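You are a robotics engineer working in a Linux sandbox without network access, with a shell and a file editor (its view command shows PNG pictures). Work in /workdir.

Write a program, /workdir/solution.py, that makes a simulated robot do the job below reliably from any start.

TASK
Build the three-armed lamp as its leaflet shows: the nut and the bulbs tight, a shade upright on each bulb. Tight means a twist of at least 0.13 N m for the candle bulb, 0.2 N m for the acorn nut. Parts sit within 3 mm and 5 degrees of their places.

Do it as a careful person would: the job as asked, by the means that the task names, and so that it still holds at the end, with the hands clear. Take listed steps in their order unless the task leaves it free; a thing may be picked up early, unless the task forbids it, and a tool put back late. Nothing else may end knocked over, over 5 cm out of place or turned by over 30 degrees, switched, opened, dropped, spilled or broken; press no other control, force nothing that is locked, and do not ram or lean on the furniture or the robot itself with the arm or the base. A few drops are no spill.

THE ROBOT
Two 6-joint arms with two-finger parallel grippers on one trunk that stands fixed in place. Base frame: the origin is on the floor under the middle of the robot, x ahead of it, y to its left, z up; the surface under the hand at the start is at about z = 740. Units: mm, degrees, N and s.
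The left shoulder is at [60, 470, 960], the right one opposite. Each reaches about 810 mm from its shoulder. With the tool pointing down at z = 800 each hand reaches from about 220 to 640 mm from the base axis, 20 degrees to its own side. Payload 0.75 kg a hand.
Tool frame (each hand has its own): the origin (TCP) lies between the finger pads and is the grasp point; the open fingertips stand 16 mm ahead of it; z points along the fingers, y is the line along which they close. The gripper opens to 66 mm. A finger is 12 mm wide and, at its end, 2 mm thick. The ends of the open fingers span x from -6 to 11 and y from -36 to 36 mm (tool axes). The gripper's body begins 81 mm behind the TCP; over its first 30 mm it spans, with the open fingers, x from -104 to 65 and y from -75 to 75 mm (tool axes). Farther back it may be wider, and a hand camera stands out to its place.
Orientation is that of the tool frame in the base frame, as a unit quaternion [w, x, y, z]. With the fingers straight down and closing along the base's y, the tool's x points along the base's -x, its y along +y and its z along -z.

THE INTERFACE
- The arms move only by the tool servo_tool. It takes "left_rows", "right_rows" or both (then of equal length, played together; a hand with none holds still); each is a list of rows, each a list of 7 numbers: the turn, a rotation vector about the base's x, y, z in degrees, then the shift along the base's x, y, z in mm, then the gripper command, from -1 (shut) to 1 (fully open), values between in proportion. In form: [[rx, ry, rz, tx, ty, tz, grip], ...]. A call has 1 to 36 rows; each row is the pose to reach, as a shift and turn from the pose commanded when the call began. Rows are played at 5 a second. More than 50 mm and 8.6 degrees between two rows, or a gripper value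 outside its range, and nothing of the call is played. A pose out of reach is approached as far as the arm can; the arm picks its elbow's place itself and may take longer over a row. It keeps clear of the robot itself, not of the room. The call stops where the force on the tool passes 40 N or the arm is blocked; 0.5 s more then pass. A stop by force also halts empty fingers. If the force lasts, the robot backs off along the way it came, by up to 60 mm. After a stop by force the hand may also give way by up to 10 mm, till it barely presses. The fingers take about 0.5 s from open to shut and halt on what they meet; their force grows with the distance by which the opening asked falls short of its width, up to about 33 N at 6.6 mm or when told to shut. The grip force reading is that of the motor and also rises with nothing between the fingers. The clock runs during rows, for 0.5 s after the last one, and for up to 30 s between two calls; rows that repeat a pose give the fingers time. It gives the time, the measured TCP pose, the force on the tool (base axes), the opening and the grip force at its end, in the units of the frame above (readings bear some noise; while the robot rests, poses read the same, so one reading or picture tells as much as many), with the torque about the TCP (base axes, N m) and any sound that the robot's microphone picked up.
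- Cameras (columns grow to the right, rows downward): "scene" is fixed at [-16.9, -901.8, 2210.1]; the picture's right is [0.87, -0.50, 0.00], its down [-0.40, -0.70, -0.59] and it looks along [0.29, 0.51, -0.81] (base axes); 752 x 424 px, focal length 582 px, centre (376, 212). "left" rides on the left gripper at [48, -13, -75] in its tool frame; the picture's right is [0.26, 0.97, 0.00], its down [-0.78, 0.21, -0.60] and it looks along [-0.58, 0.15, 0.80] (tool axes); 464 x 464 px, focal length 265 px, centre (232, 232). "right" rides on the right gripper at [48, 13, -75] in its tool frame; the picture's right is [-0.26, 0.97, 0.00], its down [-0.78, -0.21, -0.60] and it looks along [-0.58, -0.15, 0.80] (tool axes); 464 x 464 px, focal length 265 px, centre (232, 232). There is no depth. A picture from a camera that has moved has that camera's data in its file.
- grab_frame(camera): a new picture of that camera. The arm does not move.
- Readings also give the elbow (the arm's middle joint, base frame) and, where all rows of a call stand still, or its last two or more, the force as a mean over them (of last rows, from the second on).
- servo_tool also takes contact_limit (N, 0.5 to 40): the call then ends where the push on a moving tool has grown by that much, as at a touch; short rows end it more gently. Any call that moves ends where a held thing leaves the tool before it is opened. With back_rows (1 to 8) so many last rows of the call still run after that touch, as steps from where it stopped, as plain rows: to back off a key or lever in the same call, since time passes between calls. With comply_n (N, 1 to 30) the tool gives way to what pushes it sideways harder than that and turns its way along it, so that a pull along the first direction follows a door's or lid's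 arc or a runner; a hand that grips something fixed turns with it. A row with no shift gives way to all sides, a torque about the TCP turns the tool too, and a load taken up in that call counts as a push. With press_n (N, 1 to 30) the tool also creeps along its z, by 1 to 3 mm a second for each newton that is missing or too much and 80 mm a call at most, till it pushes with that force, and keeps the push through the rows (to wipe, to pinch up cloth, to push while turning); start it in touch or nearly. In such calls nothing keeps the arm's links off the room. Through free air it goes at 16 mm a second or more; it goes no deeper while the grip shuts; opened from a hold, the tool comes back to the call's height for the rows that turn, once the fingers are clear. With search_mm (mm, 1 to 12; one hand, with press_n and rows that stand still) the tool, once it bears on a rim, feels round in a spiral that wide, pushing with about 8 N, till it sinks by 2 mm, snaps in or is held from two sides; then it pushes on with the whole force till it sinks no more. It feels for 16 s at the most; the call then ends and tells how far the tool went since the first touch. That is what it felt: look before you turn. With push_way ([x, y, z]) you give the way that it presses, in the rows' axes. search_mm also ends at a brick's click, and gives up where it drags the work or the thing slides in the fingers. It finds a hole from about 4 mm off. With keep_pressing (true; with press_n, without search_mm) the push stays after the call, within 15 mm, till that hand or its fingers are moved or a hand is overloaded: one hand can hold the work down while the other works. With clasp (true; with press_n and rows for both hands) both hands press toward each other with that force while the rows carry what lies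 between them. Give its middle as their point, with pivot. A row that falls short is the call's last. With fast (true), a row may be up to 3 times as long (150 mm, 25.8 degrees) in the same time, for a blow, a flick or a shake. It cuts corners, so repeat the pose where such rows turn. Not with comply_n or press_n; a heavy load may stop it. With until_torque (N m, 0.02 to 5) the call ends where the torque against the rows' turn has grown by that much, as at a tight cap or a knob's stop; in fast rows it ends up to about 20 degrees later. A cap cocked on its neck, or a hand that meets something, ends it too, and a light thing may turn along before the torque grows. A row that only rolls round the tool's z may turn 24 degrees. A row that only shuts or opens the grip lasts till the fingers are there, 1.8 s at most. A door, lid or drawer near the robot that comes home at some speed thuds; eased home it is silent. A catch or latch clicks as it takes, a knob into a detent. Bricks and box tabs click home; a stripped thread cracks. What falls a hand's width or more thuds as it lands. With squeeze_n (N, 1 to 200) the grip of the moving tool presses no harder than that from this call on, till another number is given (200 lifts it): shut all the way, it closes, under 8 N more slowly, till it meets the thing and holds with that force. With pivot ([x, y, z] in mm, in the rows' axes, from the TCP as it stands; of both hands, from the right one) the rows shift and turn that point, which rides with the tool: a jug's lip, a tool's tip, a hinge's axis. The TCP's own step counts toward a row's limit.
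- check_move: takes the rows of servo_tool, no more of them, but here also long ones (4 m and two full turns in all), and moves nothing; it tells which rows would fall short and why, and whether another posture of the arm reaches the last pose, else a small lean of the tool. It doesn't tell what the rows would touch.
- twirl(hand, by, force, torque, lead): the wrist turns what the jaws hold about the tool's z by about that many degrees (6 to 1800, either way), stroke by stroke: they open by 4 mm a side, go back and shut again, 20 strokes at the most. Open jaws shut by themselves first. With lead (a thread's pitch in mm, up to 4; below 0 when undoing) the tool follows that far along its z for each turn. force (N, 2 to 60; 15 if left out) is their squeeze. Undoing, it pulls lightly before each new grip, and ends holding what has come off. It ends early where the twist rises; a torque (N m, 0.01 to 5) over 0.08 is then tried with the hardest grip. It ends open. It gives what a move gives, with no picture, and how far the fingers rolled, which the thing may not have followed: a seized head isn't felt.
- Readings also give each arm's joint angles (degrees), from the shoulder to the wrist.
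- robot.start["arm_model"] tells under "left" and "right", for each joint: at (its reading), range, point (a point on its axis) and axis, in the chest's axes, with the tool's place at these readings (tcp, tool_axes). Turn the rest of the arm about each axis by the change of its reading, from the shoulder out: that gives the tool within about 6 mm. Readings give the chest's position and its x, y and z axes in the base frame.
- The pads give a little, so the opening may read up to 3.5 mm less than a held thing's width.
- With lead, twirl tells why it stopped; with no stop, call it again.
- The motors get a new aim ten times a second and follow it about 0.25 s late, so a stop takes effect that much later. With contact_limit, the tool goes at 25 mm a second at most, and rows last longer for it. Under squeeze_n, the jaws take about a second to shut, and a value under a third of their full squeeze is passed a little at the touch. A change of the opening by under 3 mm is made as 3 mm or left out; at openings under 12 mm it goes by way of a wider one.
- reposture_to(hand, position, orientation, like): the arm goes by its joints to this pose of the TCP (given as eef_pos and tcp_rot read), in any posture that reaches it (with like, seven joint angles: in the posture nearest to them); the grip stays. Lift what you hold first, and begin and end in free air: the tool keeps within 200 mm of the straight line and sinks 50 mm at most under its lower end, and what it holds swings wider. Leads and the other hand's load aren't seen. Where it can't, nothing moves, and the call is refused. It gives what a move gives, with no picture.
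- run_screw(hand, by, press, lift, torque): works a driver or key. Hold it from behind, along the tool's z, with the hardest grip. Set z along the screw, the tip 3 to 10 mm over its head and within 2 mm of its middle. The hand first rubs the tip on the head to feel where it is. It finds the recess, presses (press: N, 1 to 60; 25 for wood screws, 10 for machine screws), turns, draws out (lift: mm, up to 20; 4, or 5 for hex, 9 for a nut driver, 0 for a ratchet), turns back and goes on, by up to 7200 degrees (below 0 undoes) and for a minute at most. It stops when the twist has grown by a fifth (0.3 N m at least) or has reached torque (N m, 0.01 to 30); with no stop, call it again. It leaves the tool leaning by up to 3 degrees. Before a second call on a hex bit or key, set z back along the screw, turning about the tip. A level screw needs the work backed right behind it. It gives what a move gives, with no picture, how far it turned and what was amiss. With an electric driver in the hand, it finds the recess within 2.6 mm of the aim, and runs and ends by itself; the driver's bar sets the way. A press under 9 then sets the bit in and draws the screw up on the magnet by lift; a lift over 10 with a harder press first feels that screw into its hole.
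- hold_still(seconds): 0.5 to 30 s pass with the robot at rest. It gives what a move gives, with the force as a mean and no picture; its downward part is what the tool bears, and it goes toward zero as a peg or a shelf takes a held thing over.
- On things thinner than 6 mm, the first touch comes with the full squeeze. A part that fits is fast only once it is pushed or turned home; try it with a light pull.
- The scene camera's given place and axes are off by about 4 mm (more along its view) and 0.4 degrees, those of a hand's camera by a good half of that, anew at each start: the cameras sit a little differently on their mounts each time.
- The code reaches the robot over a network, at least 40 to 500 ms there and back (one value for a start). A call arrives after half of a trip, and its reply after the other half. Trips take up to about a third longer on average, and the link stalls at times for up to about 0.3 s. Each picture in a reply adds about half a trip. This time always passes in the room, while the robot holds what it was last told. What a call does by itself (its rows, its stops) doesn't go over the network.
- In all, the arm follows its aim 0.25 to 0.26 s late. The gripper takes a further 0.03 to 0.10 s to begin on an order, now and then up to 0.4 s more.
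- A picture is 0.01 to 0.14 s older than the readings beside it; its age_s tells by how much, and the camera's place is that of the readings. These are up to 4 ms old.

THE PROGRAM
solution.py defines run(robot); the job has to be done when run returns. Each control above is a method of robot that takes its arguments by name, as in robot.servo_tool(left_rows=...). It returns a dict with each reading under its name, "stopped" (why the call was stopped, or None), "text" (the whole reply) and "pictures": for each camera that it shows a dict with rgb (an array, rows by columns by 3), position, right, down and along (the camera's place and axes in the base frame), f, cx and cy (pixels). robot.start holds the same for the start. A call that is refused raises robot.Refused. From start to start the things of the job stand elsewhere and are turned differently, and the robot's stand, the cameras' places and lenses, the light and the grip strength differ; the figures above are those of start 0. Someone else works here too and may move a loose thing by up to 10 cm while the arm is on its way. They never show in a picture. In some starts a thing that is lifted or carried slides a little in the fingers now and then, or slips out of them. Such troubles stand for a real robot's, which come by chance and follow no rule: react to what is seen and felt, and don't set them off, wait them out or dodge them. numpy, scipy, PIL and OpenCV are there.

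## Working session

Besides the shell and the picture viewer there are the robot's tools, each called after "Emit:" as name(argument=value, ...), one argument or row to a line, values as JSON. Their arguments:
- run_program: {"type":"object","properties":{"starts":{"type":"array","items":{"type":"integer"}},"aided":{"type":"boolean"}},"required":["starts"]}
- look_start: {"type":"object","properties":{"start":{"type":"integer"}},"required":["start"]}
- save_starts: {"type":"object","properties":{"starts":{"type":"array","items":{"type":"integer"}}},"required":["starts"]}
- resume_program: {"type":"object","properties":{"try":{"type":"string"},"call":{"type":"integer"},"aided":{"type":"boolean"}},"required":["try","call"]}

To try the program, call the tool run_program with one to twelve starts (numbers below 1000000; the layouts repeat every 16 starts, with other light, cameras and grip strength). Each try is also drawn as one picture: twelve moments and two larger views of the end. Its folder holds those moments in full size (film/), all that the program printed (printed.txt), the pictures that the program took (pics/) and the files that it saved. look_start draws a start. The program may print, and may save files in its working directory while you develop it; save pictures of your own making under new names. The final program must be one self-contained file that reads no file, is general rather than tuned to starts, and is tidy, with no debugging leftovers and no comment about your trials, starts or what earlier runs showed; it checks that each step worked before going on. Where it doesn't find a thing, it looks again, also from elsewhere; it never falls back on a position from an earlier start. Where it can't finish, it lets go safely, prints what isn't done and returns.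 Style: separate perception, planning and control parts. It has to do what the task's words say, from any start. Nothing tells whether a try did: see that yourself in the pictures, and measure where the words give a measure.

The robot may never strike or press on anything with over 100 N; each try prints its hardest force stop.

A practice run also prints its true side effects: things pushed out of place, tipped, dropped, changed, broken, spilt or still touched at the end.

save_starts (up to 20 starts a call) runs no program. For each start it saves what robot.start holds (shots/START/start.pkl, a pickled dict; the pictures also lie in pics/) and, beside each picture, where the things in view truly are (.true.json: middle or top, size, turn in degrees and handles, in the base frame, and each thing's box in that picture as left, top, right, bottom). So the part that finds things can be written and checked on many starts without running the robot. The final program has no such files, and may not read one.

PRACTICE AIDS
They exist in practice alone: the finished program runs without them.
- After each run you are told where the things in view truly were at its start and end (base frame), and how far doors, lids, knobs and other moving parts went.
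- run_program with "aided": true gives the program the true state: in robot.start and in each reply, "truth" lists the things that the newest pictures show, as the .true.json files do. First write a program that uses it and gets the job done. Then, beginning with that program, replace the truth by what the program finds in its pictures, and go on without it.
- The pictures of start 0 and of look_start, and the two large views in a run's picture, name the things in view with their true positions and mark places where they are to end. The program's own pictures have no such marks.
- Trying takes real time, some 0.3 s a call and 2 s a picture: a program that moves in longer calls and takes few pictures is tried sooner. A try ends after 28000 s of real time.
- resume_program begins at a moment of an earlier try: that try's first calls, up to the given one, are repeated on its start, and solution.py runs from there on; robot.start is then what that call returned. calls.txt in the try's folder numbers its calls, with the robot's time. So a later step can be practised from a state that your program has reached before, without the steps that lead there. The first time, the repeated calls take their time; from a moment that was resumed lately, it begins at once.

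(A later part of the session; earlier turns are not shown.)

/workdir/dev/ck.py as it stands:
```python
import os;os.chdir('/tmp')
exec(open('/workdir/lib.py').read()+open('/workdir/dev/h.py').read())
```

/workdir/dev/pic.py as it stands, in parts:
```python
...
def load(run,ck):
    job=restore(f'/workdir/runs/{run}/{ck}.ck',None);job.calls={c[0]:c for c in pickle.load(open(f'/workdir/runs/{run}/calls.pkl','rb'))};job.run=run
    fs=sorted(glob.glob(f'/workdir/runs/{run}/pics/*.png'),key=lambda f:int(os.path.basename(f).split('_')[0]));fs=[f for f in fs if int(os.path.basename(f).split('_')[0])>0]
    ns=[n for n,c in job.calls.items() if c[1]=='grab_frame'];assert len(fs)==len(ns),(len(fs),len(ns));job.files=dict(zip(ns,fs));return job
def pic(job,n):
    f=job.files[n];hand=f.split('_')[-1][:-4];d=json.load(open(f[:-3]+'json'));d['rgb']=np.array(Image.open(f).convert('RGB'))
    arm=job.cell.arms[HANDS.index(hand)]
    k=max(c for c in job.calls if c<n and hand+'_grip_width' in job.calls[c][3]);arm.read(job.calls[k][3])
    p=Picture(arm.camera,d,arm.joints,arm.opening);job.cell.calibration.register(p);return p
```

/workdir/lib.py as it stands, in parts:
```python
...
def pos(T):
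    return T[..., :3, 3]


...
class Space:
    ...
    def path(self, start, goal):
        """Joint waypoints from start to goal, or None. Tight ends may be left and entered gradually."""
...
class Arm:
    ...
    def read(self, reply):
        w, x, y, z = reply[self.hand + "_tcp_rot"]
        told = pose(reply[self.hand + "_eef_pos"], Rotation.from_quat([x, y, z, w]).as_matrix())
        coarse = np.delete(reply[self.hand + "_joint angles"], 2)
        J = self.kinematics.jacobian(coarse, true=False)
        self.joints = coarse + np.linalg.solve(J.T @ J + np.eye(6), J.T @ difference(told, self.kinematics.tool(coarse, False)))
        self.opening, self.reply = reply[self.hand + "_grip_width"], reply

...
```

Emit:
run_program(
  starts=[137,139,141,142,143,147],
)

```text
start 137: the program ran to its end; ended at 1990 s after 1020 calls; force stops 0; side effects: none; picture: runs/026_start137/film.png
truly, at the start (base frame, mm): lamp column middle [578.0, 5.0, 807.0], turned -100.0 degrees; lamp arm middle [427.0, -38.0, 783.0], turned 90.0 degrees; candle sleeve middle [355.0, 122.0, 764.0], turned -10.0 degrees; small red shade middle [577.0, -231.0, 778.0], turned -103.0 degrees; lamp arm middle [508.0, 372.0, 758.0], turned -151.0 degrees; candle sleeve middle [443.0, -214.0, 764.0], turned 168.0 degrees; small red shade middle [621.0, -408.0, 778.0], turned 76.0 degrees; lamp arm middle [583.0, 248.0, 768.0], turned 153.0 degrees; candle sleeve middle [510.0, -440.0, 764.0], turned -55.0 degrees; small red shade middle [378.0, -429.0, 778.0], turned -2.0 degrees; column cover middle [329.0, -22.0, 748.0], turned 123.0 degrees; candle bulb middle [328.0, 335.0, 789.0], turned -87.0 degrees; candle bulb middle [363.0, 480.0, 757.0], turned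 18.0 degrees; candle bulb middle [378.0, 63.0, 757.0], turned 104.0 degrees; acorn nut middle [259.0, 108.0, 753.0], turned -108.0 degrees; sleeve board middle [320.0, -235.0, 753.0], turned -90.0 degrees
truly, at the end (base frame, mm): lamp column middle [329.0, -9.0, 807.0], turned -49.0 degrees; lamp arm middle [260.0, 14.0, 847.0], turned 161.0 degrees; small red shade middle [415.0, 60.0, 927.0], turned -145.0 degrees; lamp arm middle [386.0, 37.0, 846.0], turned 39.0 degrees; small red shade middle [351.0, -118.0, 928.0], turned 141.0 degrees; lamp arm middle [343.0, -81.0, 846.0], turned -79.0 degrees; candle sleeve middle [350.0, -117.0, 867.0], turned -13.0 degrees; small red shade middle [225.0, 27.0, 928.0], turned 54.0 degrees; column cover middle [329.0, -9.0, 857.0], turned 170.0 degrees; candle bulb middle [225.0, 26.0, 918.0], turned -104.0 degrees; candle bulb middle [350.0, -118.0, 918.0], turned 94.0 degrees; candle bulb middle [415.0, 60.0, 918.0], turned 94.0 degrees; acorn nut middle [329.0, -10.0, 883.0], turned 109.0 degrees; bulb rack middle [331.0, 270.0, 751.0], turned -87.0 degrees; sleeve board middle [320.0, -235.0, 753.0], turned -90.0 degrees; arm rack middle [507.0, 264.0, 767.0], turned 86.0 degrees
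Trying again: the arm is not where it should be
Trying again: the sleeve is not where it was
The lamp is built.

start 139: the program ran to its end; ended at 2087 s after 1054 calls; force stops 0; side effects: none; picture: runs/026_start139/film.png
truly, at the start (base frame, mm): lamp column middle [536.0, 32.0, 807.0], turned -179.0 degrees; lamp arm middle [484.0, 477.0, 783.0], turned 7.0 degrees; candle sleeve middle [311.0, -259.0, 764.0], turned 52.0 degrees; small red shade middle [638.0, -195.0, 778.0], turned 68.0 degrees; lamp arm middle [597.0, 221.0, 764.0], turned -20.0 degrees; candle sleeve middle [508.0, -91.0, 764.0], turned -99.0 degrees; small red shade middle [543.0, -419.0, 778.0], turned -143.0 degrees; lamp arm middle [545.0, 395.0, 766.0], turned -72.0 degrees; candle sleeve middle [315.0, -52.0, 764.0], turned -88.0 degrees; small red shade middle [478.0, -260.0, 778.0], turned -84.0 degrees; column cover middle [344.0, 54.0, 748.0], turned 72.0 degrees; candle bulb middle [352.0, 436.0, 789.0], turned -94.0 degrees; candle bulb middle [459.0, 186.0, 757.0], turned 80.0 degrees; candle bulb middle [352.0, 139.0, 757.0], turned -68.0 degrees; acorn nut middle [307.0, -100.0, 753.0], turned -93.0 degrees; sleeve board middle [370.0, -185.0, 753.0], turned -90.0 degrees
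truly, at the end (base frame, mm): lamp column middle [377.0, 20.0, 807.0], turned -172.0 degrees; lamp arm middle [435.0, 64.0, 846.0], turned 37.0 degrees; candle sleeve middle [390.0, -89.0, 867.0], turned 106.0 degrees; small red shade middle [465.0, 86.0, 928.0], turned 114.0 degrees; lamp arm middle [308.0, 45.0, 846.0], turned 161.0 degrees; candle sleeve middle [464.0, 86.0, 867.0], turned -134.0 degrees; small red shade middle [273.0, 57.0, 926.0], turned -12.0 degrees; lamp arm middle [386.0, -53.0, 847.0], turned -83.0 degrees; candle sleeve middle [273.0, 57.0, 867.0], turned 28.0 degrees; small red shade middle [390.0, -89.0, 927.0], turned -26.0 degrees; column cover middle [376.0, 20.0, 857.0], turned -79.0 degrees; candle bulb middle [465.0, 86.0, 918.0], turned -178.0 degrees; candle bulb middle [273.0, 57.0, 918.0], turned 78.0 degrees; candle bulb middle [390.0, -89.0, 918.0], turned -176.0 degrees; acorn nut middle [377.0, 20.0, 883.0], turned -67.0 degrees; bulb rack middle [347.0, 370.0, 751.0], turned -93.0 degrees
Trying again: the left arm was stopped: stopped in row 6 (left hand): the held thing left the tool; the commanded pose is now the measured one
Trying again: no way was found for the right arm
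The lamp is built.

start 141: the program ran to its end; ended at 2976 s after 1264 calls; force stops 0; side effects: none; picture: runs/026_start141/film.png
truly, at the start (base frame, mm): lamp column middle [560.0, -120.0, 807.0], turned 85.0 degrees; lamp arm middle [464.0, 279.0, 767.0], turned -137.0 degrees; candle sleeve middle [393.0, 57.0, 764.0], turned 73.0 degrees; small red shade middle [609.0, -295.0, 778.0], turned 179.0 degrees; lamp arm middle [532.0, 88.0, 783.0], turned -171.0 degrees; candle sleeve middle [325.0, -132.0, 764.0], turned 50.0 degrees; small red shade middle [615.0, -518.0, 778.0], turned -119.0 degrees; lamp arm middle [664.0, 230.0, 799.0], turned -158.0 degrees; candle sleeve middle [377.0, -264.0, 764.0], turned 84.0 degrees; small red shade middle [485.0, -328.0, 778.0], turned -92.0 degrees; column cover middle [314.0, 77.0, 748.0], turned -89.0 degrees; candle bulb middle [353.0, -53.0, 757.0], turned 100.0 degrees; candle bulb middle [493.0, 359.0, 757.0], turned -72.0 degrees; candle bulb middle [640.0, 73.0, 757.0], turned 25.0 degrees; acorn nut middle [431.0, -153.0, 753.0], turned -77.0 degrees; sleeve board middle [358.0, -337.0, 753.0], turned -69.0 degrees
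truly, at the end (base frame, mm): lamp column middle [326.0, -69.0, 807.0], turned 104.0 degrees; lamp arm middle [347.0, 0.0, 847.0], turned 72.0 degrees; small red shade middle [358.0, 35.0, 928.0], turned -107.0 degrees; small red shade middle [218.0, -93.0, 928.0], turned 70.0 degrees; lamp arm middle [376.0, -122.0, 846.0], turned -47.0 degrees; small red shade middle [401.0, -149.0, 928.0], turned -44.0 degrees; column cover middle [326.0, -70.0, 857.0], turned 97.0 degrees; candle bulb middle [358.0, 36.0, 918.0], turned 89.0 degrees; acorn nut middle [326.0, -69.0, 883.0], turned -47.0 degrees; sleeve board middle [358.0, -337.0, 753.0], turned -69.0 degrees; bulb rack middle [385.0, 240.0, 751.0], turned -90.0 degrees; arm rack middle [567.0, 226.0, 767.0], turned 91.0 degrees
Trying again: the arm does not go into its place
Trying again: the arm is not where it should be
Trying again: the nut could not be lined up
Trying again: the nut is not where it should be
Trying again: the sleeve is not where it was
Trying again: the bulb could not be lined up
Trying again: the left arm was stopped on its way: stopped in row 12 (left hand): the held thing left the tool; the commanded pose is now the measured one
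The lamp is built.

start 142: the program ran to its end; ended at 1853 s after 920 calls; force stops 0; side effects: none; picture: runs/026_start142/film.png
truly, at the start (base frame, mm): lamp column middle [574.0, -35.0, 807.0], turned -18.0 degrees; lamp arm middle [335.0, 465.0, 783.0], turned -145.0 degrees; candle sleeve middle [422.0, -187.0, 764.0], turned 24.0 degrees; small red shade middle [564.0, -223.0, 778.0], turned -71.0 degrees; lamp arm middle [478.0, 171.0, 764.0], turned -20.0 degrees; candle sleeve middle [395.0, -410.0, 764.0], turned -167.0 degrees; small red shade middle [648.0, -410.0, 778.0], turned 26.0 degrees; lamp arm middle [596.0, 327.0, 766.0], turned -119.0 degrees; candle sleeve middle [269.0, -217.0, 764.0], turned -106.0 degrees; small red shade middle [430.0, -300.0, 778.0], turned -90.0 degrees; column cover middle [306.0, -74.0, 748.0], turned -17.0 degrees; candle bulb middle [298.0, 67.0, 757.0], turned -130.0 degrees; candle bulb middle [533.0, 427.0, 757.0], turned -129.0 degrees; candle bulb middle [409.0, 60.0, 757.0], turned -108.0 degrees; acorn nut middle [286.0, -363.0, 753.0], turned 116.0 degrees; sleeve board middle [315.0, -221.0, 753.0], turned -78.0 degrees
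truly, at the end (base frame, mm): lamp column middle [334.0, -18.0, 807.0], turned -19.0 degrees; lamp arm middle [262.0, -31.0, 846.0], turned -171.0 degrees; candle sleeve middle [371.0, 86.0, 867.0], turned -58.0 degrees; small red shade middle [225.0, -37.0, 928.0], turned 7.0 degrees; lamp arm middle [359.0, 51.0, 847.0], turned 70.0 degrees; candle sleeve middle [407.0, -99.0, 867.0], turned -142.0 degrees; small red shade middle [372.0, 85.0, 928.0], turned 124.0 degrees; lamp arm middle [383.0, -72.0, 846.0], turned -47.0 degrees; candle sleeve middle [226.0, -37.0, 867.0], turned -83.0 degrees; small red shade middle [408.0, -100.0, 926.0], turned -169.0 degrees; column cover middle [334.0, -18.0, 857.0], turned 90.0 degrees; candle bulb middle [408.0, -100.0, 918.0], turned 11.0 degrees; candle bulb middle [372.0, 85.0, 918.0], turned 77.0 degrees; candle bulb middle [225.0, -37.0, 918.0], turned 46.0 degrees; acorn nut middle [334.0, -18.0, 883.0], turned -123.0 degrees; bulb rack middle [328.0, 318.0, 751.0], turned -90.0 degrees
Trying again: the left arm was stopped: stopped in row 8 (left hand): the held thing left the tool; the commanded pose is now the measured one
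The lamp is built.

start 143: the program ran to its end; ended at 2328 s after 1216 calls; force stops 0; side effects: none; picture: runs/026_start143/film.png
truly, at the start (base frame, mm): lamp column middle [524.0, 113.0, 807.0], turned -82.0 degrees; lamp arm middle [664.0, 321.0, 763.0], turned -29.0 degrees; candle sleeve middle [393.0, 15.0, 764.0], turned -39.0 degrees; small red shade middle [595.0, -63.0, 778.0], turned 103.0 degrees; lamp arm middle [535.0, 360.0, 772.0], turned 97.0 degrees; candle sleeve middle [480.0, -332.0, 764.0], turned 106.0 degrees; small red shade middle [740.0, -363.0, 778.0], turned 165.0 degrees; lamp arm middle [358.0, 167.0, 759.0], turned 140.0 degrees; candle sleeve middle [363.0, -265.0, 764.0], turned -51.0 degrees; small red shade middle [460.0, -212.0, 778.0], turned -177.0 degrees; column cover middle [354.0, 156.0, 748.0], turned 65.0 degrees; candle bulb middle [671.0, 503.0, 757.0], turned -41.0 degrees; candle bulb middle [307.0, 423.0, 757.0], turned 147.0 degrees; candle bulb middle [527.0, 500.0, 757.0], turned -32.0 degrees; acorn nut middle [646.0, 33.0, 753.0], turned 172.0 degrees; sleeve board middle [355.0, -91.0, 753.0], turned -90.0 degrees
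truly, at the end (base frame, mm): lamp column middle [361.0, 74.0, 807.0], turned -89.0 degrees; lamp arm middle [434.0, 73.0, 846.0], turned -1.0 degrees; candle sleeve middle [306.0, 169.0, 867.0], turned -6.0 degrees; small red shade middle [305.0, 169.0, 927.0], turned 58.0 degrees; lamp arm middle [324.0, 11.0, 846.0], turned -121.0 degrees; candle sleeve middle [471.0, 73.0, 867.0], turned 90.0 degrees; small red shade middle [471.0, 73.0, 927.0], turned -160.0 degrees; lamp arm middle [324.0, 137.0, 847.0], turned 120.0 degrees; candle sleeve middle [305.0, -20.0, 867.0], turned -27.0 degrees; small red shade middle [305.0, -20.0, 927.0], turned -136.0 degrees; column cover middle [362.0, 74.0, 857.0], turned 36.0 degrees; candle bulb middle [305.0, -21.0, 918.0], turned -108.0 degrees; candle bulb middle [471.0, 73.0, 918.0], turned 133.0 degrees; candle bulb middle [305.0, 169.0, 918.0], turned 58.0 degrees; acorn nut middle [361.0, 74.0, 883.0], turned -3.0 degrees; bulb rack middle [385.0, 390.0, 751.0], turned -90.0 degrees
Trying again: the arm is not where it should be
Trying again: the bulb could not be lined up
Trying again: no way was found for the right arm
Trying again: the right arm cannot reach that far
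The lamp is built.

start 147: the program ran to its end; ended at 2627 s after 1273 calls; force stops 0; side effects: none; picture: runs/026_start147/film.png
truly, at the start (base frame, mm): lamp column middle [591.0, 63.0, 807.0], turned 172.0 degrees; lamp arm middle [436.0, 28.0, 783.0], turned 79.0 degrees; candle sleeve middle [300.0, -165.0, 764.0], turned -40.0 degrees; small red shade middle [662.0, -156.0, 778.0], turned -25.0 degrees; lamp arm middle [413.0, 127.0, 757.0], turned 8.0 degrees; candle sleeve middle [361.0, -221.0, 753.0], turned 100.0 degrees; small red shade middle [633.0, -342.0, 778.0], turned 180.0 degrees; lamp arm middle [652.0, 392.0, 773.0], turned -94.0 degrees; candle sleeve middle [312.0, -278.0, 764.0], turned -43.0 degrees; small red shade middle [484.0, -372.0, 778.0], turned 18.0 degrees; column cover middle [506.0, -104.0, 748.0], turned 51.0 degrees; candle bulb middle [303.0, 177.0, 757.0], turned 122.0 degrees; candle bulb middle [303.0, 262.0, 757.0], turned 149.0 degrees; acorn nut middle [529.0, 199.0, 753.0], turned 162.0 degrees; sleeve board middle [411.0, -202.0, 753.0], turned -81.0 degrees; bulb rack middle [385.0, 340.0, 751.0], turned -90.0 degrees
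truly, at the end (base frame, mm): lamp column middle [373.0, 20.0, 807.0], turned -167.0 degrees; lamp arm middle [389.0, -52.0, 846.0], turned -78.0 degrees; candle sleeve middle [268.0, 52.0, 867.0], turned -39.0 degrees; small red shade middle [456.0, 92.0, 927.0], turned 82.0 degrees; lamp arm middle [303.0, 41.0, 847.0], turned 163.0 degrees; candle sleeve middle [456.0, 93.0, 867.0], turned -132.0 degrees; small red shade middle [267.0, 51.0, 928.0], turned -79.0 degrees; lamp arm middle [428.0, 68.0, 846.0], turned 41.0 degrees; candle sleeve middle [397.0, -87.0, 867.0], turned -2.0 degrees; small red shade middle [397.0, -88.0, 927.0], turned 46.0 degrees; column cover middle [373.0, 20.0, 857.0], turned 72.0 degrees; candle bulb middle [456.0, 93.0, 918.0], turned 88.0 degrees; candle bulb middle [268.0, 51.0, 918.0], turned 57.0 degrees; candle bulb middle [397.0, -88.0, 918.0], turned 138.0 degrees; acorn nut middle [373.0, 20.0, 883.0], turned 71.0 degrees; bulb rack middle [385.0, 340.0, 751.0], turned -90.0 degrees
Trying again: the arm is not where it should be
Trying again: the column is not where it was
Trying again: the nut could not be lined up
Trying again: the left arm cannot reach that far
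The lamp is built.
```

View /workdir/runs/026_start141/film.png

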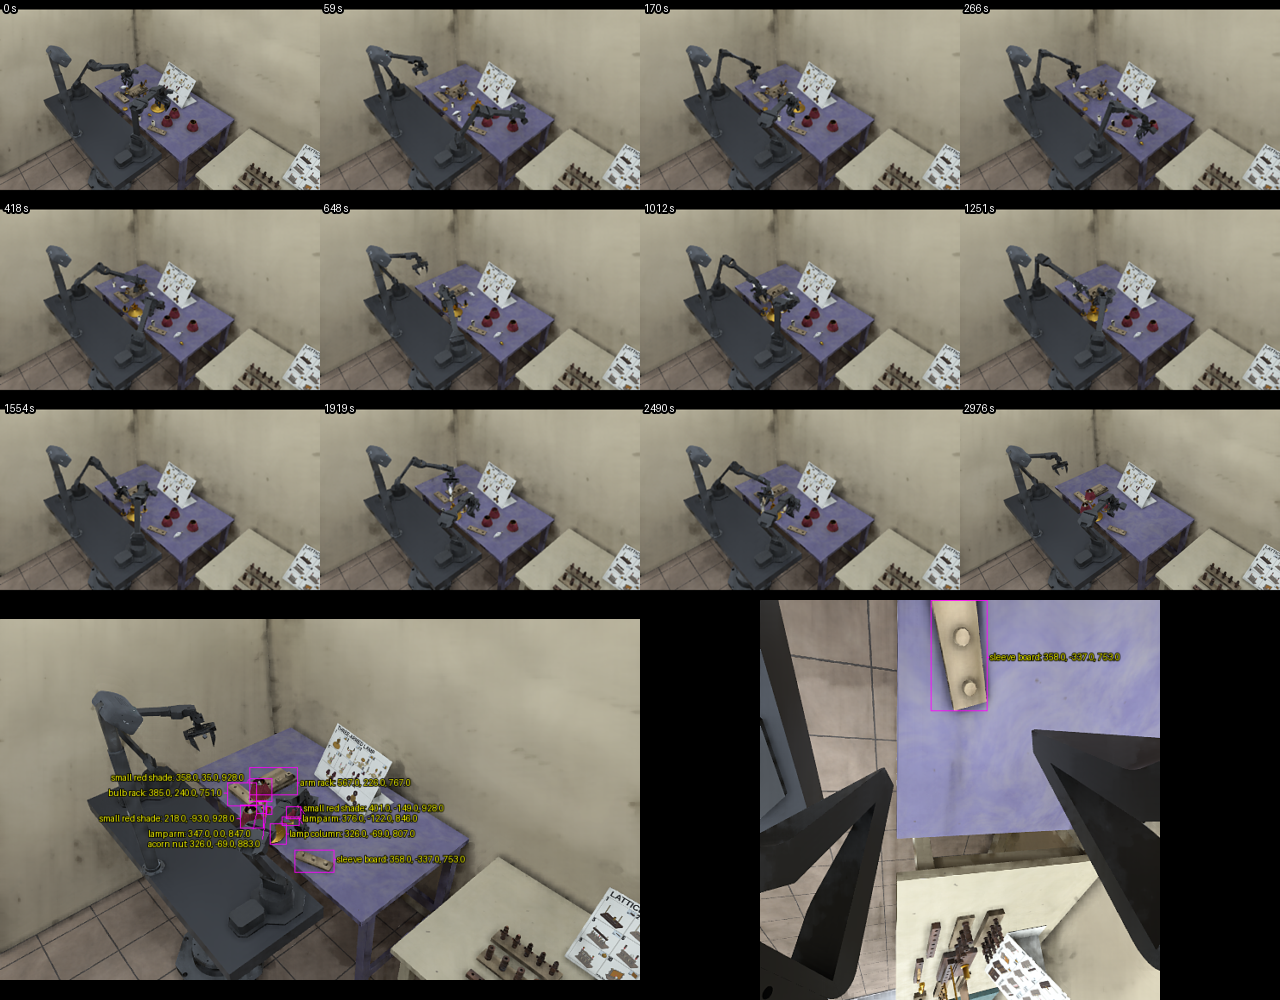

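```bash
cd /workdir; ls runs/026_start141 | grep -v '\.ck' ; for s in 137 139 141 142 143 147; do echo == $s; grep -E "MISHAP|      at |thud|crack|END|stroke" runs/026_start$s/log.txt | grep -vE "stroke 0\.0" | cut -c1-220; done
```

```text
calls.pkl
calls.txt
film
film.png
grain.pkl
log.txt
ov
pics
printed.txt
solution.py
== 137
  52 MISHAP the arm is not where it should be
  52       at put_down < shift_one < stand_column < next_move < work
 494    stroke 0.33 idle 0.05 left -0.12 w 23.5
 531 MISHAP the sleeve is not where it was
 531       at grip < pick_up < fetch < fit_one < add_part < next_move < work
 707    stroke 0.24 idle 0.05 left -0.96 w 32.5
 812    stroke 0.24 idle 0.07 left -0.85 w 32.5
 906    stroke 0.24 idle 0.04 left -0.82 w 32.8
1020 END clock 1990.1 cpu 165
== 139
 443    stroke 0.32 idle 0.06 left 1.26 w 24.4
 652    stroke 0.22 idle 0.06 left -0.85 w 33.2
 667 MISHAP the left arm was stopped: stopped in row 6 (left hand): the held thing left the tool; the commanded pose is now the measured one
 667       at glide < pick_up < fetch < fit_one < add_part < next_move < work
 772    stroke 0.22 idle 0.05 left -0.56 w 33.2
 880    stroke 0.23 idle 0.06 left -0.42 w 33.4
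 969 MISHAP no way was found for the right arm
 969       at go < line_up < mount < fit_one < add_part < next_move < work
1054 END clock 2086.9 cpu 170
== 141
 273 MISHAP the arm does not go into its place
 273       at mount < fit_one < add_part < next_move < work
 287 MISHAP the arm is not where it should be
 287       at put_down < unload < free_hands < work
 478 MISHAP the nut could not be lined up
 478       at line_up < mount < fit_one < add_part < next_move < work
 489 MISHAP the nut is not where it should be
 489       at put_down < unload < free_hands < work
 635    stroke 0.31 idle 0.04 left 0.05 w 23.6
 702 MISHAP the sleeve is not where it was
 702       at grip < pick_up < fetch < fit_one < add_part < next_move < work
 778 MISHAP the bulb could not be lined up
 778       at line_up < mount < fit_one < add_part < next_move < work
 909    stroke 0.23 idle 0.02 left -0.4 w 33.2
1013    stroke 0.24 idle 0.08 left -0.1 w 33.2
1072 MISHAP the left arm was stopped on its way: stopped in row 12 (left hand): the held thing left the tool; the commanded pose is now the measured one
1072       at follow < go < line_up < mount < fit_one < add_part < next_move < work
1156    stroke 0.24 idle 0.06 left 0.65 w 32.1
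1264 END clock 2975.4 cpu 223
== 142
  58 MISHAP the left arm was stopped: stopped in row 8 (left hand): the held thing left the tool; the commanded pose is now the measured one
  58       at glide < pick_up < shift_one < stand_column < next_move < work
 413    stroke 0.31 idle 0.07 left -0.27 w 23.8
 607    stroke 0.23 idle 0.07 left -0.83 w 32.6
 708    stroke 0.23 idle 0.06 left -0.8 w 32.3
 812    stroke 0.22 idle 0.06 left -0.84 w 31.6
 920 END clock 1852.7 cpu 147
== 143
  51 MISHAP the arm is not where it should be
  51       at put_down < shift_one < stand_column < next_move < work
 497    stroke 0.3 idle 0.06 left 0.41 w 23.5
 663 MISHAP the bulb could not be lined up
 663       at line_up < mount < fit_one < add_part < next_move < work
 777    stroke 0.23 idle 0.05 left 0.19 w 31.4
 889    stroke 0.23 idle 0.06 left 0.15 w 29.7
1015    stroke 0.24 idle 0.08 left -0.52 w 32.3
1095 MISHAP no way was found for the right arm
1095       at go < line_up < mount < fit_one < add_part < next_move < work
1136 MISHAP the right arm cannot reach that far
1136       at go < line_up < mount < fit_one < add_part < next_move < work
1216 END clock 2327.7 cpu 195
== 147
  69 MISHAP the arm is not where it should be
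  69       at put_down < shift_one < stand_column < next_move < work
 105 MISHAP the column is not where it was
 105       at grip < haul < stand_column < next_move < work
 455 MISHAP the nut could not be lined up
 455       at line_up < mount < fit_one < add_part < next_move < work
 667    stroke 0.19 idle 0.07 left 0.29 w 23.5
 683    stroke 0.29 idle 0.06 left 0.22 w 24.5
 808 MISHAP the left arm cannot reach that far
 808       at go < line_up < mount < fit_one < add_part < next_move < work
 930    stroke 0.22 idle 0.08 left -0.67 w 31.2
1028    stroke 0.24 idle 0.05 left -0.5 w 32.5
1132    stroke 0.22 idle 0.04 left -0.55 w 33.0
1273 END clock 2626.4 cpu 195
```

```bash
cd /workdir && cat dev/lg.py; python dev/lg.py 026_start141 215 300 | cut -c1-220; echo; python dev/lg.py 026_start141 425 530 | cut -c1-220
```

```text
"""lg.py run [from to] : compact log; without a range, a summary"""
import sys,re,glob
run=sys.argv[1];d=glob.glob(f'/workdir/runs/{run}*')[0] if '_' in run else None
L=open(d+'/log.txt').read().split('\n')
def short(l):
    l=re.sub(r'-?\d+\.\d*',lambda m:(f'{float(m.group()):.1f}' if abs(float(m.group()))>1 else f'{float(m.group()):.2f}'.replace('0.','.')) if abs(float(m.group()))<60 else f'{float(m.group()):.0f}',l)
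    l=re.sub(r' +',' ',l).replace('[ ','[').replace(' ]',']');l=re.sub(r'; the commanded pose is now the measured one.*','',l);return l[:210]
if len(sys.argv)>2:
    a,b=map(int,sys.argv[2:4]);skip=sys.argv[4] if len(sys.argv)>4 else 'XXXX'
    for l in L:
        m=re.match(r' *(\d+) ',l)
        if m and a<=int(m.group(1))<=b and not re.search(skip,l):print(short(l))
else:
    o=[]
    for l in L:
        w=l.split()
        if len(w)<2:continue
        if w[1]=='fetch':o.append(f"{w[0]}:{w[2][:2]}{'L' if ' left ' in l else 'R'}{'v' if 'shift' in l else ''}")
        elif w[1]=='haul':o.append(w[0]+':H'+w[2][0].upper())
        elif w[1]=='hand':o.append('>')
        elif w[1]=='tighten':o.append('T'+w[3][0].upper())
        elif w[1]=='MISHAP':o.append(f"[{w[0]} {' '.join(w[2:])[:70]}]")
        elif w[1]=='END':o.append(l.strip())
        elif 'Error' in l:o.append(l.strip()[:100])
    print(d.split('/')[-1],' '.join(o))
 215 load arm [-.29 -.76 -.17 .35 -.05 -1.1] [.81 .73] [137 192]
 215 refit column [-.33 .10 -.18 -.15 .80 .37] [.89 .85] [36 366] q .79
 215 lined [1.4 3.9 13.6]
 220 load arm [-.12 .25 -.18 -.13 .03 .18] [.81 .71] [139 186]
 220 refit column [-.27 .11 -.09 -.18 -.06 .28] [.98 .80] [31 365] q .75
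 220 lined [.63 .93 -.85]
 225 pressed [.52 1.4 5.9]
 226 call {'press_n': 10, 'push_way': [0, 0, -1], 'search_mm': 3} | None [] | right joints allow a turn about the tool's z of: [230, -110] / the right tool went since the first touch: [-.70, .00, .00]
 226 searched [2.4 1.6 6.1]
 228 load arm [-.62 -.76 .22 .37 -.23 .49] [.81 .71] [138 161]
 228 refit column [-.26 .15 .08 .04 .10 .30] [1.00 .71] [41 340] q .65
 228 lowered [1.3 1.3 5.5]
 235 load arm [.50 .91 .01 -.14 .27 -.49] [.79 .75] [137 195]
 235 refit column [-.21 .05 -.16 -.03 -.09 .45] [.97 .84] [29 342] q .78
 235 lined [.83 .88 12.8]
 239 load arm [.08 -.27 .16 .18 -.09 .23] [.80 .72] [137 181]
 239 refit column [-.24 .16 .01 -.15 -.07 .37] [1.00 .84] [34 332] q .76
 239 lined [.28 1.4 -4.2]
 244 load arm [-.05 -.02 -.01 -.06 -.09 .07] [.79 .68] [136 191]
 244 refit column [-.27 .10 .01 .21 .03 .47] [1.00 .79] [32 344] q .74
 244 lined [.37 .97 -1.5]
 249 pressed [.44 1.8 3.9]
 250 call {'press_n': 10, 'push_way': [0, 0, -1], 'search_mm': 3} | None [] | right joints allow a turn about the tool's z of: [230, -110] / the right tool went since the first touch: [-1.2, -.10, -.10]
 250 searched [2.1 2.5 4.1]
 252 load arm [-.40 -.85 -.41 .28 .00 .23] [.81 .73] [138 161]
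 252 refit column [-.30 .15 -.28 -.52 -.21 .27] [1.00 .72] [40 318] q .67
 252 lowered [1.2 1.4 5.6]
 259 load arm [.70 1.7 .56 -.08 .07 -.28] [.86 .78] [135 193]
 259 refit column [-.19 .06 -.27 -.15 -.16 .53] [.94 .82] [31 353] q .77
 259 lined [1.6 2.2 14.8]
 263 load arm [-.13 -.26 .01 .20 -.22 .21] [.84 .71] [134 186]
 263 refit column [-.13 .16 .02 -.05 .04 .41] [1.00 .80] [37 348] q .77
 263 lined [.28 1.5 -5.2]
 267 load arm [-.03 .34 -.18 -.23 .12 .53] [.82 .70] [134 190]
 267 refit column [-.17 .14 -.04 .08 -.10 .29] [1.00 .80] [37 358] q .76
 267 lined [.60 .41 -1.1]
 269 pressed [.83 1.1 4.9]
 270 call {'press_n': 10, 'push_way': [0, 0, -1], 'search_mm': 3} | None [] | right joints allow a turn about the tool's z of: [230, -110] / the right tool went since the first touch: [-.50, -.20, .00]
 270 searched [2.9 1.4 4.7]
 272 load arm [-1.4 -.76 -.22 .17 .02 -.05] [.81 .72] [134 161]
 272 refit column [-.22 .11 .01 .04 .16 .53] [.99 .76] [47 334] q .72
 272 lowered [1.8 1.4 5.1]
 273 MISHAP the arm does not go into its place
 273 at mount < fit_one < add_part < next_move < work
 287 refit arm [1.7 -2.1 -2.5 .13 2.2 -2.2] [.23] [151] q .15
 287 MISHAP the arm is not where it should be
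 287 at put_down < unload < free_hands < work
 298 look at [621 -119 777] 4
 298 recheck shade [616 -290 779] [-.38 .77 .43] q .79
 298 recheck bulb [642 82 758] [.13 1.00 -.37] q .79
 298 recheck column [361 -20.9 807] [1.2 -4.8 -.08] q .10
 298 stock [('arm', [597, -115, 755], .59)]

 425 load cover [-.12 .22 -.03 .05 .02 -.18] [.72 .86] [131 121]
 425 refit column [-.20 -.02 .01 -.04 -.06 .71] [.73 .82] [562 670] q .74
 425 lined [.20 .79 .18]
 428 pressed [.59 1.00 .81]
 430 load cover [-.27 -1.8 -.08 -.52 -.13 -.04] [.62 .91] [106 93]
 430 refit column [-.02 -.18 -.01 .31 .29 .47] [.74 .81] [561 645] q .74
 430 lowered [1.1 .65 .94]
 435 refit column [-.03 -.10 .00 -.18 -.32 .58] [.76 .84] [625 645] q .76
 435 refit cover [.85 -.06 .00 .20 -.54 .78] [.62 .94] [77 100] q .80
 435 inspect [.85 .58 .78]
 435 ---- mark clock 1060 cpu 86 mem 546
 435 fetch nut [421 -583 754] right scores [2.1] width 24.5 lean 29.2 tilt 60 [3.9 4.0]
 437 refit nut [.04 .03 .75 .27 -2.0 .02] [.70] [51] q .60
 442 around .32 [-.00 -.16 .20 .25 .38 .23]
 443 shut [.06 .13 -.14 -.42 .98 -.79] width 24.5 24.9
 452 load nut [2.2 10.0 -5.2 1.7 -1.7 -1.8] [.47 .38] [81 62]
 452 refit column [.33 -.30 .18 -.29 .18 .85] [.65 .70] [402 685] q .65
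 452 lined [11.6 1.7 15.0]
 456 load nut [-1.5 -.24 4.2 -1.9 -.77 4.8] [.49 .56] [82 57]
 456 refit column [.21 -.62 -.04 .32 -.24 1.2] [.58 .66] [583 660] q .58
 456 lined [4.4 3.3 1.4]
 460 load nut [-10.4 -.99 1.2 .94 2.1 -1.8] [.44 .47] [79 52]
 460 refit column [.18 -.62 -.10 .17 -.05 .88] [.61 .72] [610 665] q .62
 460 lined [4.4 2.4 .93]
 463 load nut [1.4 .02 -3.6 .78 -.43 -2.1] [.57 .42] [81 59]
 463 refit column [.22 -.48 .16 -.43 .05 1.1] [.61 .66] [679 650] q .61
 463 lined [3.7 2.6 1.5]
 467 load nut [10.5 .75 -1.1 -.84 -1.2 1.7] [.56 .37] [78 55]
 467 refit column [.23 -.27 -.03 -.19 .12 1.2] [.58 .70] [655 657] q .61
 467 lined [5.4 3.0 2.0]
 470 load nut [.60 11.7 1.9 -.69 -.33 -4.2] [.56 .59] [74 49]
 470 refit column [.20 -.65 -.04 .59 -.21 1.3] [.60 .65] [615 688] q .59
 470 lined [11.4 3.5 2.2]
 478 MISHAP the nut could not be lined up
 478 at line_up < mount < fit_one < add_part < next_move < work
 489 refit nut [-.42 1.7 .30 -2.6 -2.9 -.55] [.29] [76] q .23
 489 MISHAP the nut is not where it should be
 489 at put_down < unload < free_hands < work
 501 look at [560 -180 754] 4
 501 recheck shade [493 -325 779] [-.29 -.01 -.40] q .77
 501 recheck shade [616 -289 779] [.49 -.82 -.86] q .69
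 501 recheck bulb rack [384 245 751] [.09 -.27 .39] q .92
 501 recheck column [325 -52.9 807] [1.8 -1.1 .09] q .82
 501 stock [('nut', [561, -191, 754], .88)]
 501 ---- mark clock 1206 cpu 96 mem 546
 501 fetch nut [561 -191 754] right scores [2.9] width 24.5 lean 27.8 tilt 60 [3.9 4.0]
 504 refit nut [.15 -.66 .67 .13 .25 .50] [.94] [52] q .94
 508 around .50 [.01 .05 .26 .32 -.20 .60]
 509 shut [.42 .01 .29 1.0 .27 .67] width 24.5 24.7
 515 load nut [.11 3.0 -.22 .79 -1.3 .27] [.60 .71] [47 58]
 515 refit column [.25 -.39 .05 -1.2 1.3 .99] [.63 .70] [416 700] q .64
 515 lined [3.5 2.9 15.5]
 519 load nut [-.62 -2.0 1.2 -.64 .88 .75] [.73 .67] [45 53]
 519 refit column [.22 -.42 -.08 -.05 -.10 1.2] [.59 .67] [572 660] q .60
 519 lined [2.4 1.2 .35]
 523 load nut [.21 -.65 -.35 -.25 -.15 .26] [.72 .64] [46 59]
 523 refit column [.23 -.48 -.01 .12 -.13 .87] [.62 .68] [531 653] q .61
 523 lined [.99 .95 2.3]
 526 pressed [.33 .70 .68]
 528 load nut [.20 -1.9 -.28 .89 -.13 .70] [.76 .66] [46 54]
 528 refit column [.19 -.43 -.02 -.16 -.07 1.3] [.63 .64] [587 648] q .59
 528 lowered [2.2 1.2 -.69]
```

```bash
cd /workdir && python dev/lg.py 026_start141; python dev/lg.py 026_start141 160 214 | cut -c1-220;  python dev/lg.py 026_start141 298 380 'refit col|load' | cut -c1-220; cat dev/ov.py; python dev/ov.py 026_start141:220,228,252,272
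```

```text
026_start141 47:slLv 63:buRv 79:nuRv 96:HR 118:arL 163:arL > [273 the arm does not go into its place] [287 the arm is not where it should be] 304:arL > 359:arR > 406:coL 435:nuR [478 the nut could not be lined up] [489 the nut is not where it should be] 501:nuR TR 639:slR 672:slL 700:slR [702 the sleeve is not where it was] 712:slR 739:buL [778 the bulb could not be lined up] 807:buL TL 913:buR TR 1017:buLv 1035:buL [1072 the left arm was stopped on its way: stopped in row 12 (left hand): th] TR 1160:shR 1187:shR 1216:shR 1264 END clock 2975.4 cpu 223
 163 refit column [-.26 -.14 -.08 .03 .03 .79] [.84 .82] [486 148] q .84
 163 refit arm [.54 -1.1 -.40 -.72 -.24 -.42] [.71 .87] [291 182] q .71
 163 inspect [1.2 .76 -.42]
 163 ---- mark clock 410 cpu 51 mem 546
 163 fetch arm [664 239 800] left scores [-2.3 -4.0] width 20.7 lean 48.9 tilt 45.0 [-.16 -.16]
 166 refit arm [.18 -.39 .04 -.14 .27 .33] [.83] [225] q .78
 171 around .30 [.31 .22 -.25 -.26 .07 -.20]
 172 shut [.29 .17 -.30 .03 -.02 -.20] width 20.7 19.6
 173 hand over arm to right [483 -62 926] 13.1 True
 178 load arm [-1.2 .46 -.83 .19 -.01 -.61] [.69 .71] [178 213]
 181 load arm [.36 -.62 .24 -.01 .29 .91] [.76 .82] [175 139]
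 185 around .21 [.10 .06 -.19 -.17 .24 .21]
 186 shut [.11 .06 -.14 .12 .63 .41] width 13.1 13.3
 195 load arm [-.42 1.4 -.09 .32 .37 -.76] [.73 .64] [111 204]
 195 refit column [-.06 -.19 -.03 -.29 -1.1 .03] [.72 .77] [306 428] q .68
 195 lined [1.8 1.9 15.7]
 200 load arm [.43 -.28 .07 -.07 .12 -.09] [.70 .64] [108 192]
 200 refit column [-.14 -.13 .08 -.10 -.06 .13] [.76 .77] [263 428] q .70
 200 lined [.82 1.1 .15]
 205 pressed [.76 1.4 21.1]
 206 call {'press_n': 10, 'push_way': [0, 0, -1], 'search_mm': 3} | stopped in row 13 (right hand): it sank and bears again, or is held from two sides
 206 searched [1.6 11.2 7.7]
 208 load arm [-.06 -35.0 .90 -.84 -.17 -6.2] [.75 .70] [138 157]
 208 refit column [-.36 -.26 .04 .09 -.40 .15] [.83 .72] [179 422] q .70
 208 lowered [35.8 11.0 14.1]
 298 look at [621 -119 777] 4
 298 recheck shade [616 -290 779] [-.38 .77 .43] q .79
 298 recheck bulb [642 82 758] [.13 1.00 -.37] q .79
 298 recheck column [361 -20.9 807] [1.2 -4.8 -.08] q .10
 298 stock [('arm', [597, -115, 755], .59)]
 304 look at [597 -115 755] 3
 304 stock [('arm', [597, -115, 755], .59)]
 304 ---- mark clock 777 cpu 71 mem 546
 304 fetch arm [463 286 767] left scores [-4.0 -5.8] width 20.7 lean 18.0 tilt 90 [-.16 -.16]
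 306 refit arm [.74 .05 -.12 .13 -.13 .25] [.59] [192] q .57
 311 around 1.1 [-.43 -.08 .02 -.67 -1.3 .25]
 312 shut [-.48 -.05 -.08 -.87 -1.4 -.04] width 20.7 19.8
 313 hand over arm to right [529 16.1 894] 13.1 True
 325 around .33 [.14 -.21 .06 -.35 .31 .27]
 326 shut [-.04 .03 -.05 -.32 .40 -.12] width 13.1 13.3
 334 lined [1.0 1.8 18.9]
 339 lined [1.00 2.2 -4.0]
 347 lined [.40 .58 1.1]
 352 pressed [.61 1.00 .39]
 354 lowered [.57 .32 -.02]
 359 refit arm [-1.3 .76 .33 .75 1.2 .02] [.69 .81] [86 267] q .74
 359 inspect [1.6 1.4 .02]
 359 ---- mark clock 896 cpu 77 mem 546
 359 fetch arm [597 -115 755] right scores [-8.9] width 8.5 lean 27.5 tilt 90 [-3.2 -.16]
 362 refit arm [-.45 -.30 .00 -.01 .08 .94] [.67] [281] q .63
 366 around .51 [.36 .29 -.16 .44 .48 .62]
 367 shut [.12 .16 -.07 1.0 -.57 .47] width 8.5 8.0
 368 hand over arm to left [405 -52.7 888] 13.1 True
"""ov.py run:call[,call][:label regex index] ... : sheet of overlays; call may be n/a-b to take a slice"""
import sys,glob,cv2,numpy as np
ims=[]
for a in sys.argv[1:]:
    run,ns=a.split(':');d=glob.glob(f'/workdir/runs/{run}*')[0]
    for n in ns.split(','):
        n,_,sl=n.partition('/');fs=sorted(glob.glob(f'{d}/ov/{int(n):04d}_*.jpg'))
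        if sl:i,j=sl.split('~');fs=fs[int(i):int(j) if j else None]
        ims+=[cv2.imread(f) for f in fs]
W=min(4,len(ims));ims+=[ims[0]*0]*(-len(ims)%W)
cv2.imwrite('/tmp/ov.png',np.vstack([np.hstack(ims[i:i+W]) for i in range(0,len(ims),W)]))
```

View /tmp/ov.png

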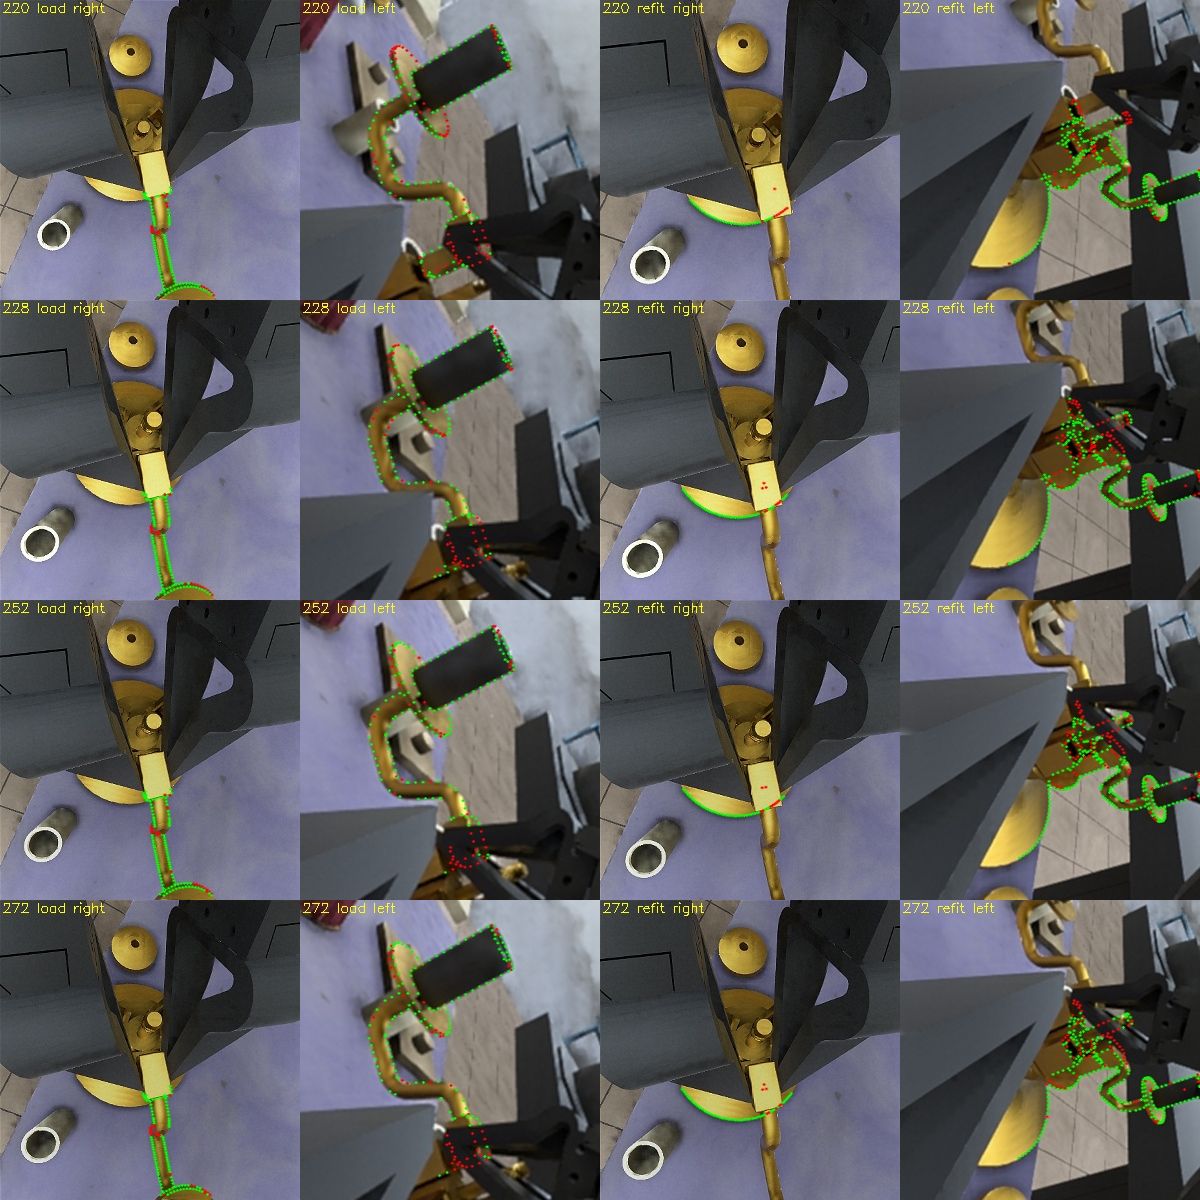

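```bash
cd /workdir && python dev/lg.py 026_start141 90 1264 | grep -E "refit column|haul|recheck column" | awk '{gsub(/[\[\]]/," "); if ($2!="refit" || ($7*$7+$8*$8>9) || $6*$6>2) print}' | cut -c1-200; python dev/lg.py 026_start141 368 406 | cut -c1-200
```

```text
 96 haul right 18.1  565 -115 740   370 -30.0 740  site  370 -30.0 740   -.00 -.00 7.5 -195 85 .00 
 118 hauled  .11 -.07 .65 -1.1 .12 .45  to site  -.16 .04 -1.5 7.7 -9.3 -.32  .76
 298 recheck column  361 -20.9 807   1.2 -4.8 -.08  q .10
 501 recheck column  325 -52.9 807   1.8 -1.1 .09  q .82
 712 recheck column  326 -52.3 806   .07 -.29 1.2  q .73
 807 recheck column  325 -50.9 806   .82 -1.00 .95  q .66
1093 recheck column  327 -52.0 807   .16 -5.3 -1.2  q .25
1248 refit column  -.13 .21 .18 -.77 -2.9 1.3   .60 .82   459 146  q .55
 368 hand over arm to left [405 -52.7 888] 13.1 True
 373 load arm [-2.0 .02 3.9 1.6 -4.2 1.8] [.53 .71] [170 219]
 376 load arm [.53 -.46 .20 .06 .10 -.09] [.49 .80] [173 264]
 381 around .28 [.11 -.17 .03 .22 .33 .07]
 382 shut [.17 .02 -.18 -.17 .44 -.31] width 13.1 13.3
 390 load arm [1.1 -.00 -.49 1.5 -.32 -1.00] [.67 .82] [59 128]
 390 refit column [-.20 -.13 .08 -.10 .42 .26] [.73 .83] [444 563] q .76
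 390 lined [1.5 2.7 15.0]
 393 load arm [-.49 .70 .47 .11 -.23 -.18] [.78 .84] [47 132]
 393 refit column [-.15 -.07 .00 -.07 .31 .34] [.68 .81] [508 503] q .73
 393 lined [1.1 1.6 -.41]
 397 load arm [-.23 .06 -.35 -.36 .08 -.19] [.71 .83] [49 132]
 397 refit column [-.15 -.07 -.03 -.04 -.01 .17] [.69 .79] [486 505] q .73
 397 lined [.48 .31 .92]
 399 pressed [.50 .89 .33]
 401 load arm [.37 .29 -.52 -.17 -.60 .29] [.54 .78] [13 146]
 401 refit column [-.05 -.07 .10 -.27 .59 .29] [.65 .72] [518 439] q .66
 401 lowered [.38 .77 .00]
 406 refit column [-.11 -.10 -.11 .08 -.76 .54] [.74 .82] [502 559] q .75
 406 refit arm [.74 .71 -.65 .89 -.83 -.58] [.78 .80] [244 160] q .72
 406 inspect [1.0 1.2 -.58]
 406 ---- mark clock 1001 cpu 81 mem 546
 406 fetch cover [315 80 748] left scores [2.6] width 51.6 lean 15.4 tilt 15.0 [2.8 2.8]
```

```bash
cd /workdir && cat dev/pic.py; cat > /tmp/c.py <<'EOF'
import sys,glob,os
exec(open('/workdir/dev/pic.py').read())
run=sys.argv[1]
for n in sorted(int(os.path.basename(f)[:-3]) for f in glob.glob(f'/workdir/runs/{run}/*.ck')):
    job=load(run,n);c=job.column
    print(n,pos(c.T).round(1),np.degrees(np.arctan2(c.T[1,0],c.T[0,0])).round(1))
EOF
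python /tmp/c.py 026_start141
```

```text
exec(open('/workdir/dev/ck.py').read())
import json,glob
from PIL import Image
def load(run,ck):
    job=restore(f'/workdir/runs/{run}/{ck}.ck',None);job.calls={c[0]:c for c in pickle.load(open(f'/workdir/runs/{run}/calls.pkl','rb'))};job.run=run
    fs=sorted(glob.glob(f'/workdir/runs/{run}/pics/*.png'),key=lambda f:int(os.path.basename(f).split('_')[0]));fs=[f for f in fs if int(os.path.basename(f).split('_')[0])>0]
    ns=[n for n,c in job.calls.items() if c[1]=='grab_frame'];assert len(fs)==len(ns),(len(fs),len(ns));job.files=dict(zip(ns,fs));return job
def pic(job,n):
    f=job.files[n];hand=f.split('_')[-1][:-4];d=json.load(open(f[:-3]+'json'));d['rgb']=np.array(Image.open(f).convert('RGB'))
    arm=job.cell.arms[HANDS.index(hand)]
    k=max(c for c in job.calls if c<n and hand+'_grip_width' in job.calls[c][3]);arm.read(job.calls[k][3])
    p=Picture(arm.camera,d,arm.joints,arm.opening);job.cell.calibration.register(p);return p
47 [ 564.5 -114.5  740.1] 56.5
63 [ 564.5 -114.5  740.1] 56.5
79 [ 564.5 -114.5  740.1] 56.5
96 [ 564.5 -114.5  740.1] 56.5
118 [362.3 -20.7 740.5] 65.5
163 [362.5 -20.1 740.8] 65.1
304 [326.5 -53.3 741.4] 64.0
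359 [325.  -52.8 740.2] 63.7
406 [324.6 -52.3 740.5] 63.8
435 [325.1 -52.5 740.6] 63.7
501 [326.7 -54.  741.3] 63.3
533 [325.3 -52.8 741.1] 63.3
639 [325.6 -52.7 741.2] 62.9
672 [326.1 -52.8 740.9] 62.8
700 [325.7 -52.4 739.8] 63.3
712 [325.7 -52.7 741. ] 63.1
739 [325.4 -53.2 741. ] 63.1
807 [325.4 -52.1 741.4] 63.0
843 [325.7 -52.2 741.6] 62.8
913 [326.2 -52.3 740.7] 60.7
951 [326.1 -52.6 741.8] 61.9
1017 [326.7 -52.2 739.7] 62.3
1035 [326.7 -52.2 739.7] 62.3
1093 [328.3 -67.4 740.7] 76.0
1160 [329.7 -66.2 739.6] 73.7
1187 [328.4 -66.9 740. ] 73.9
1216 [328.8 -66.8 740.5] 73.8
1248 [327.7 -67.1 741.3] 74.0
```

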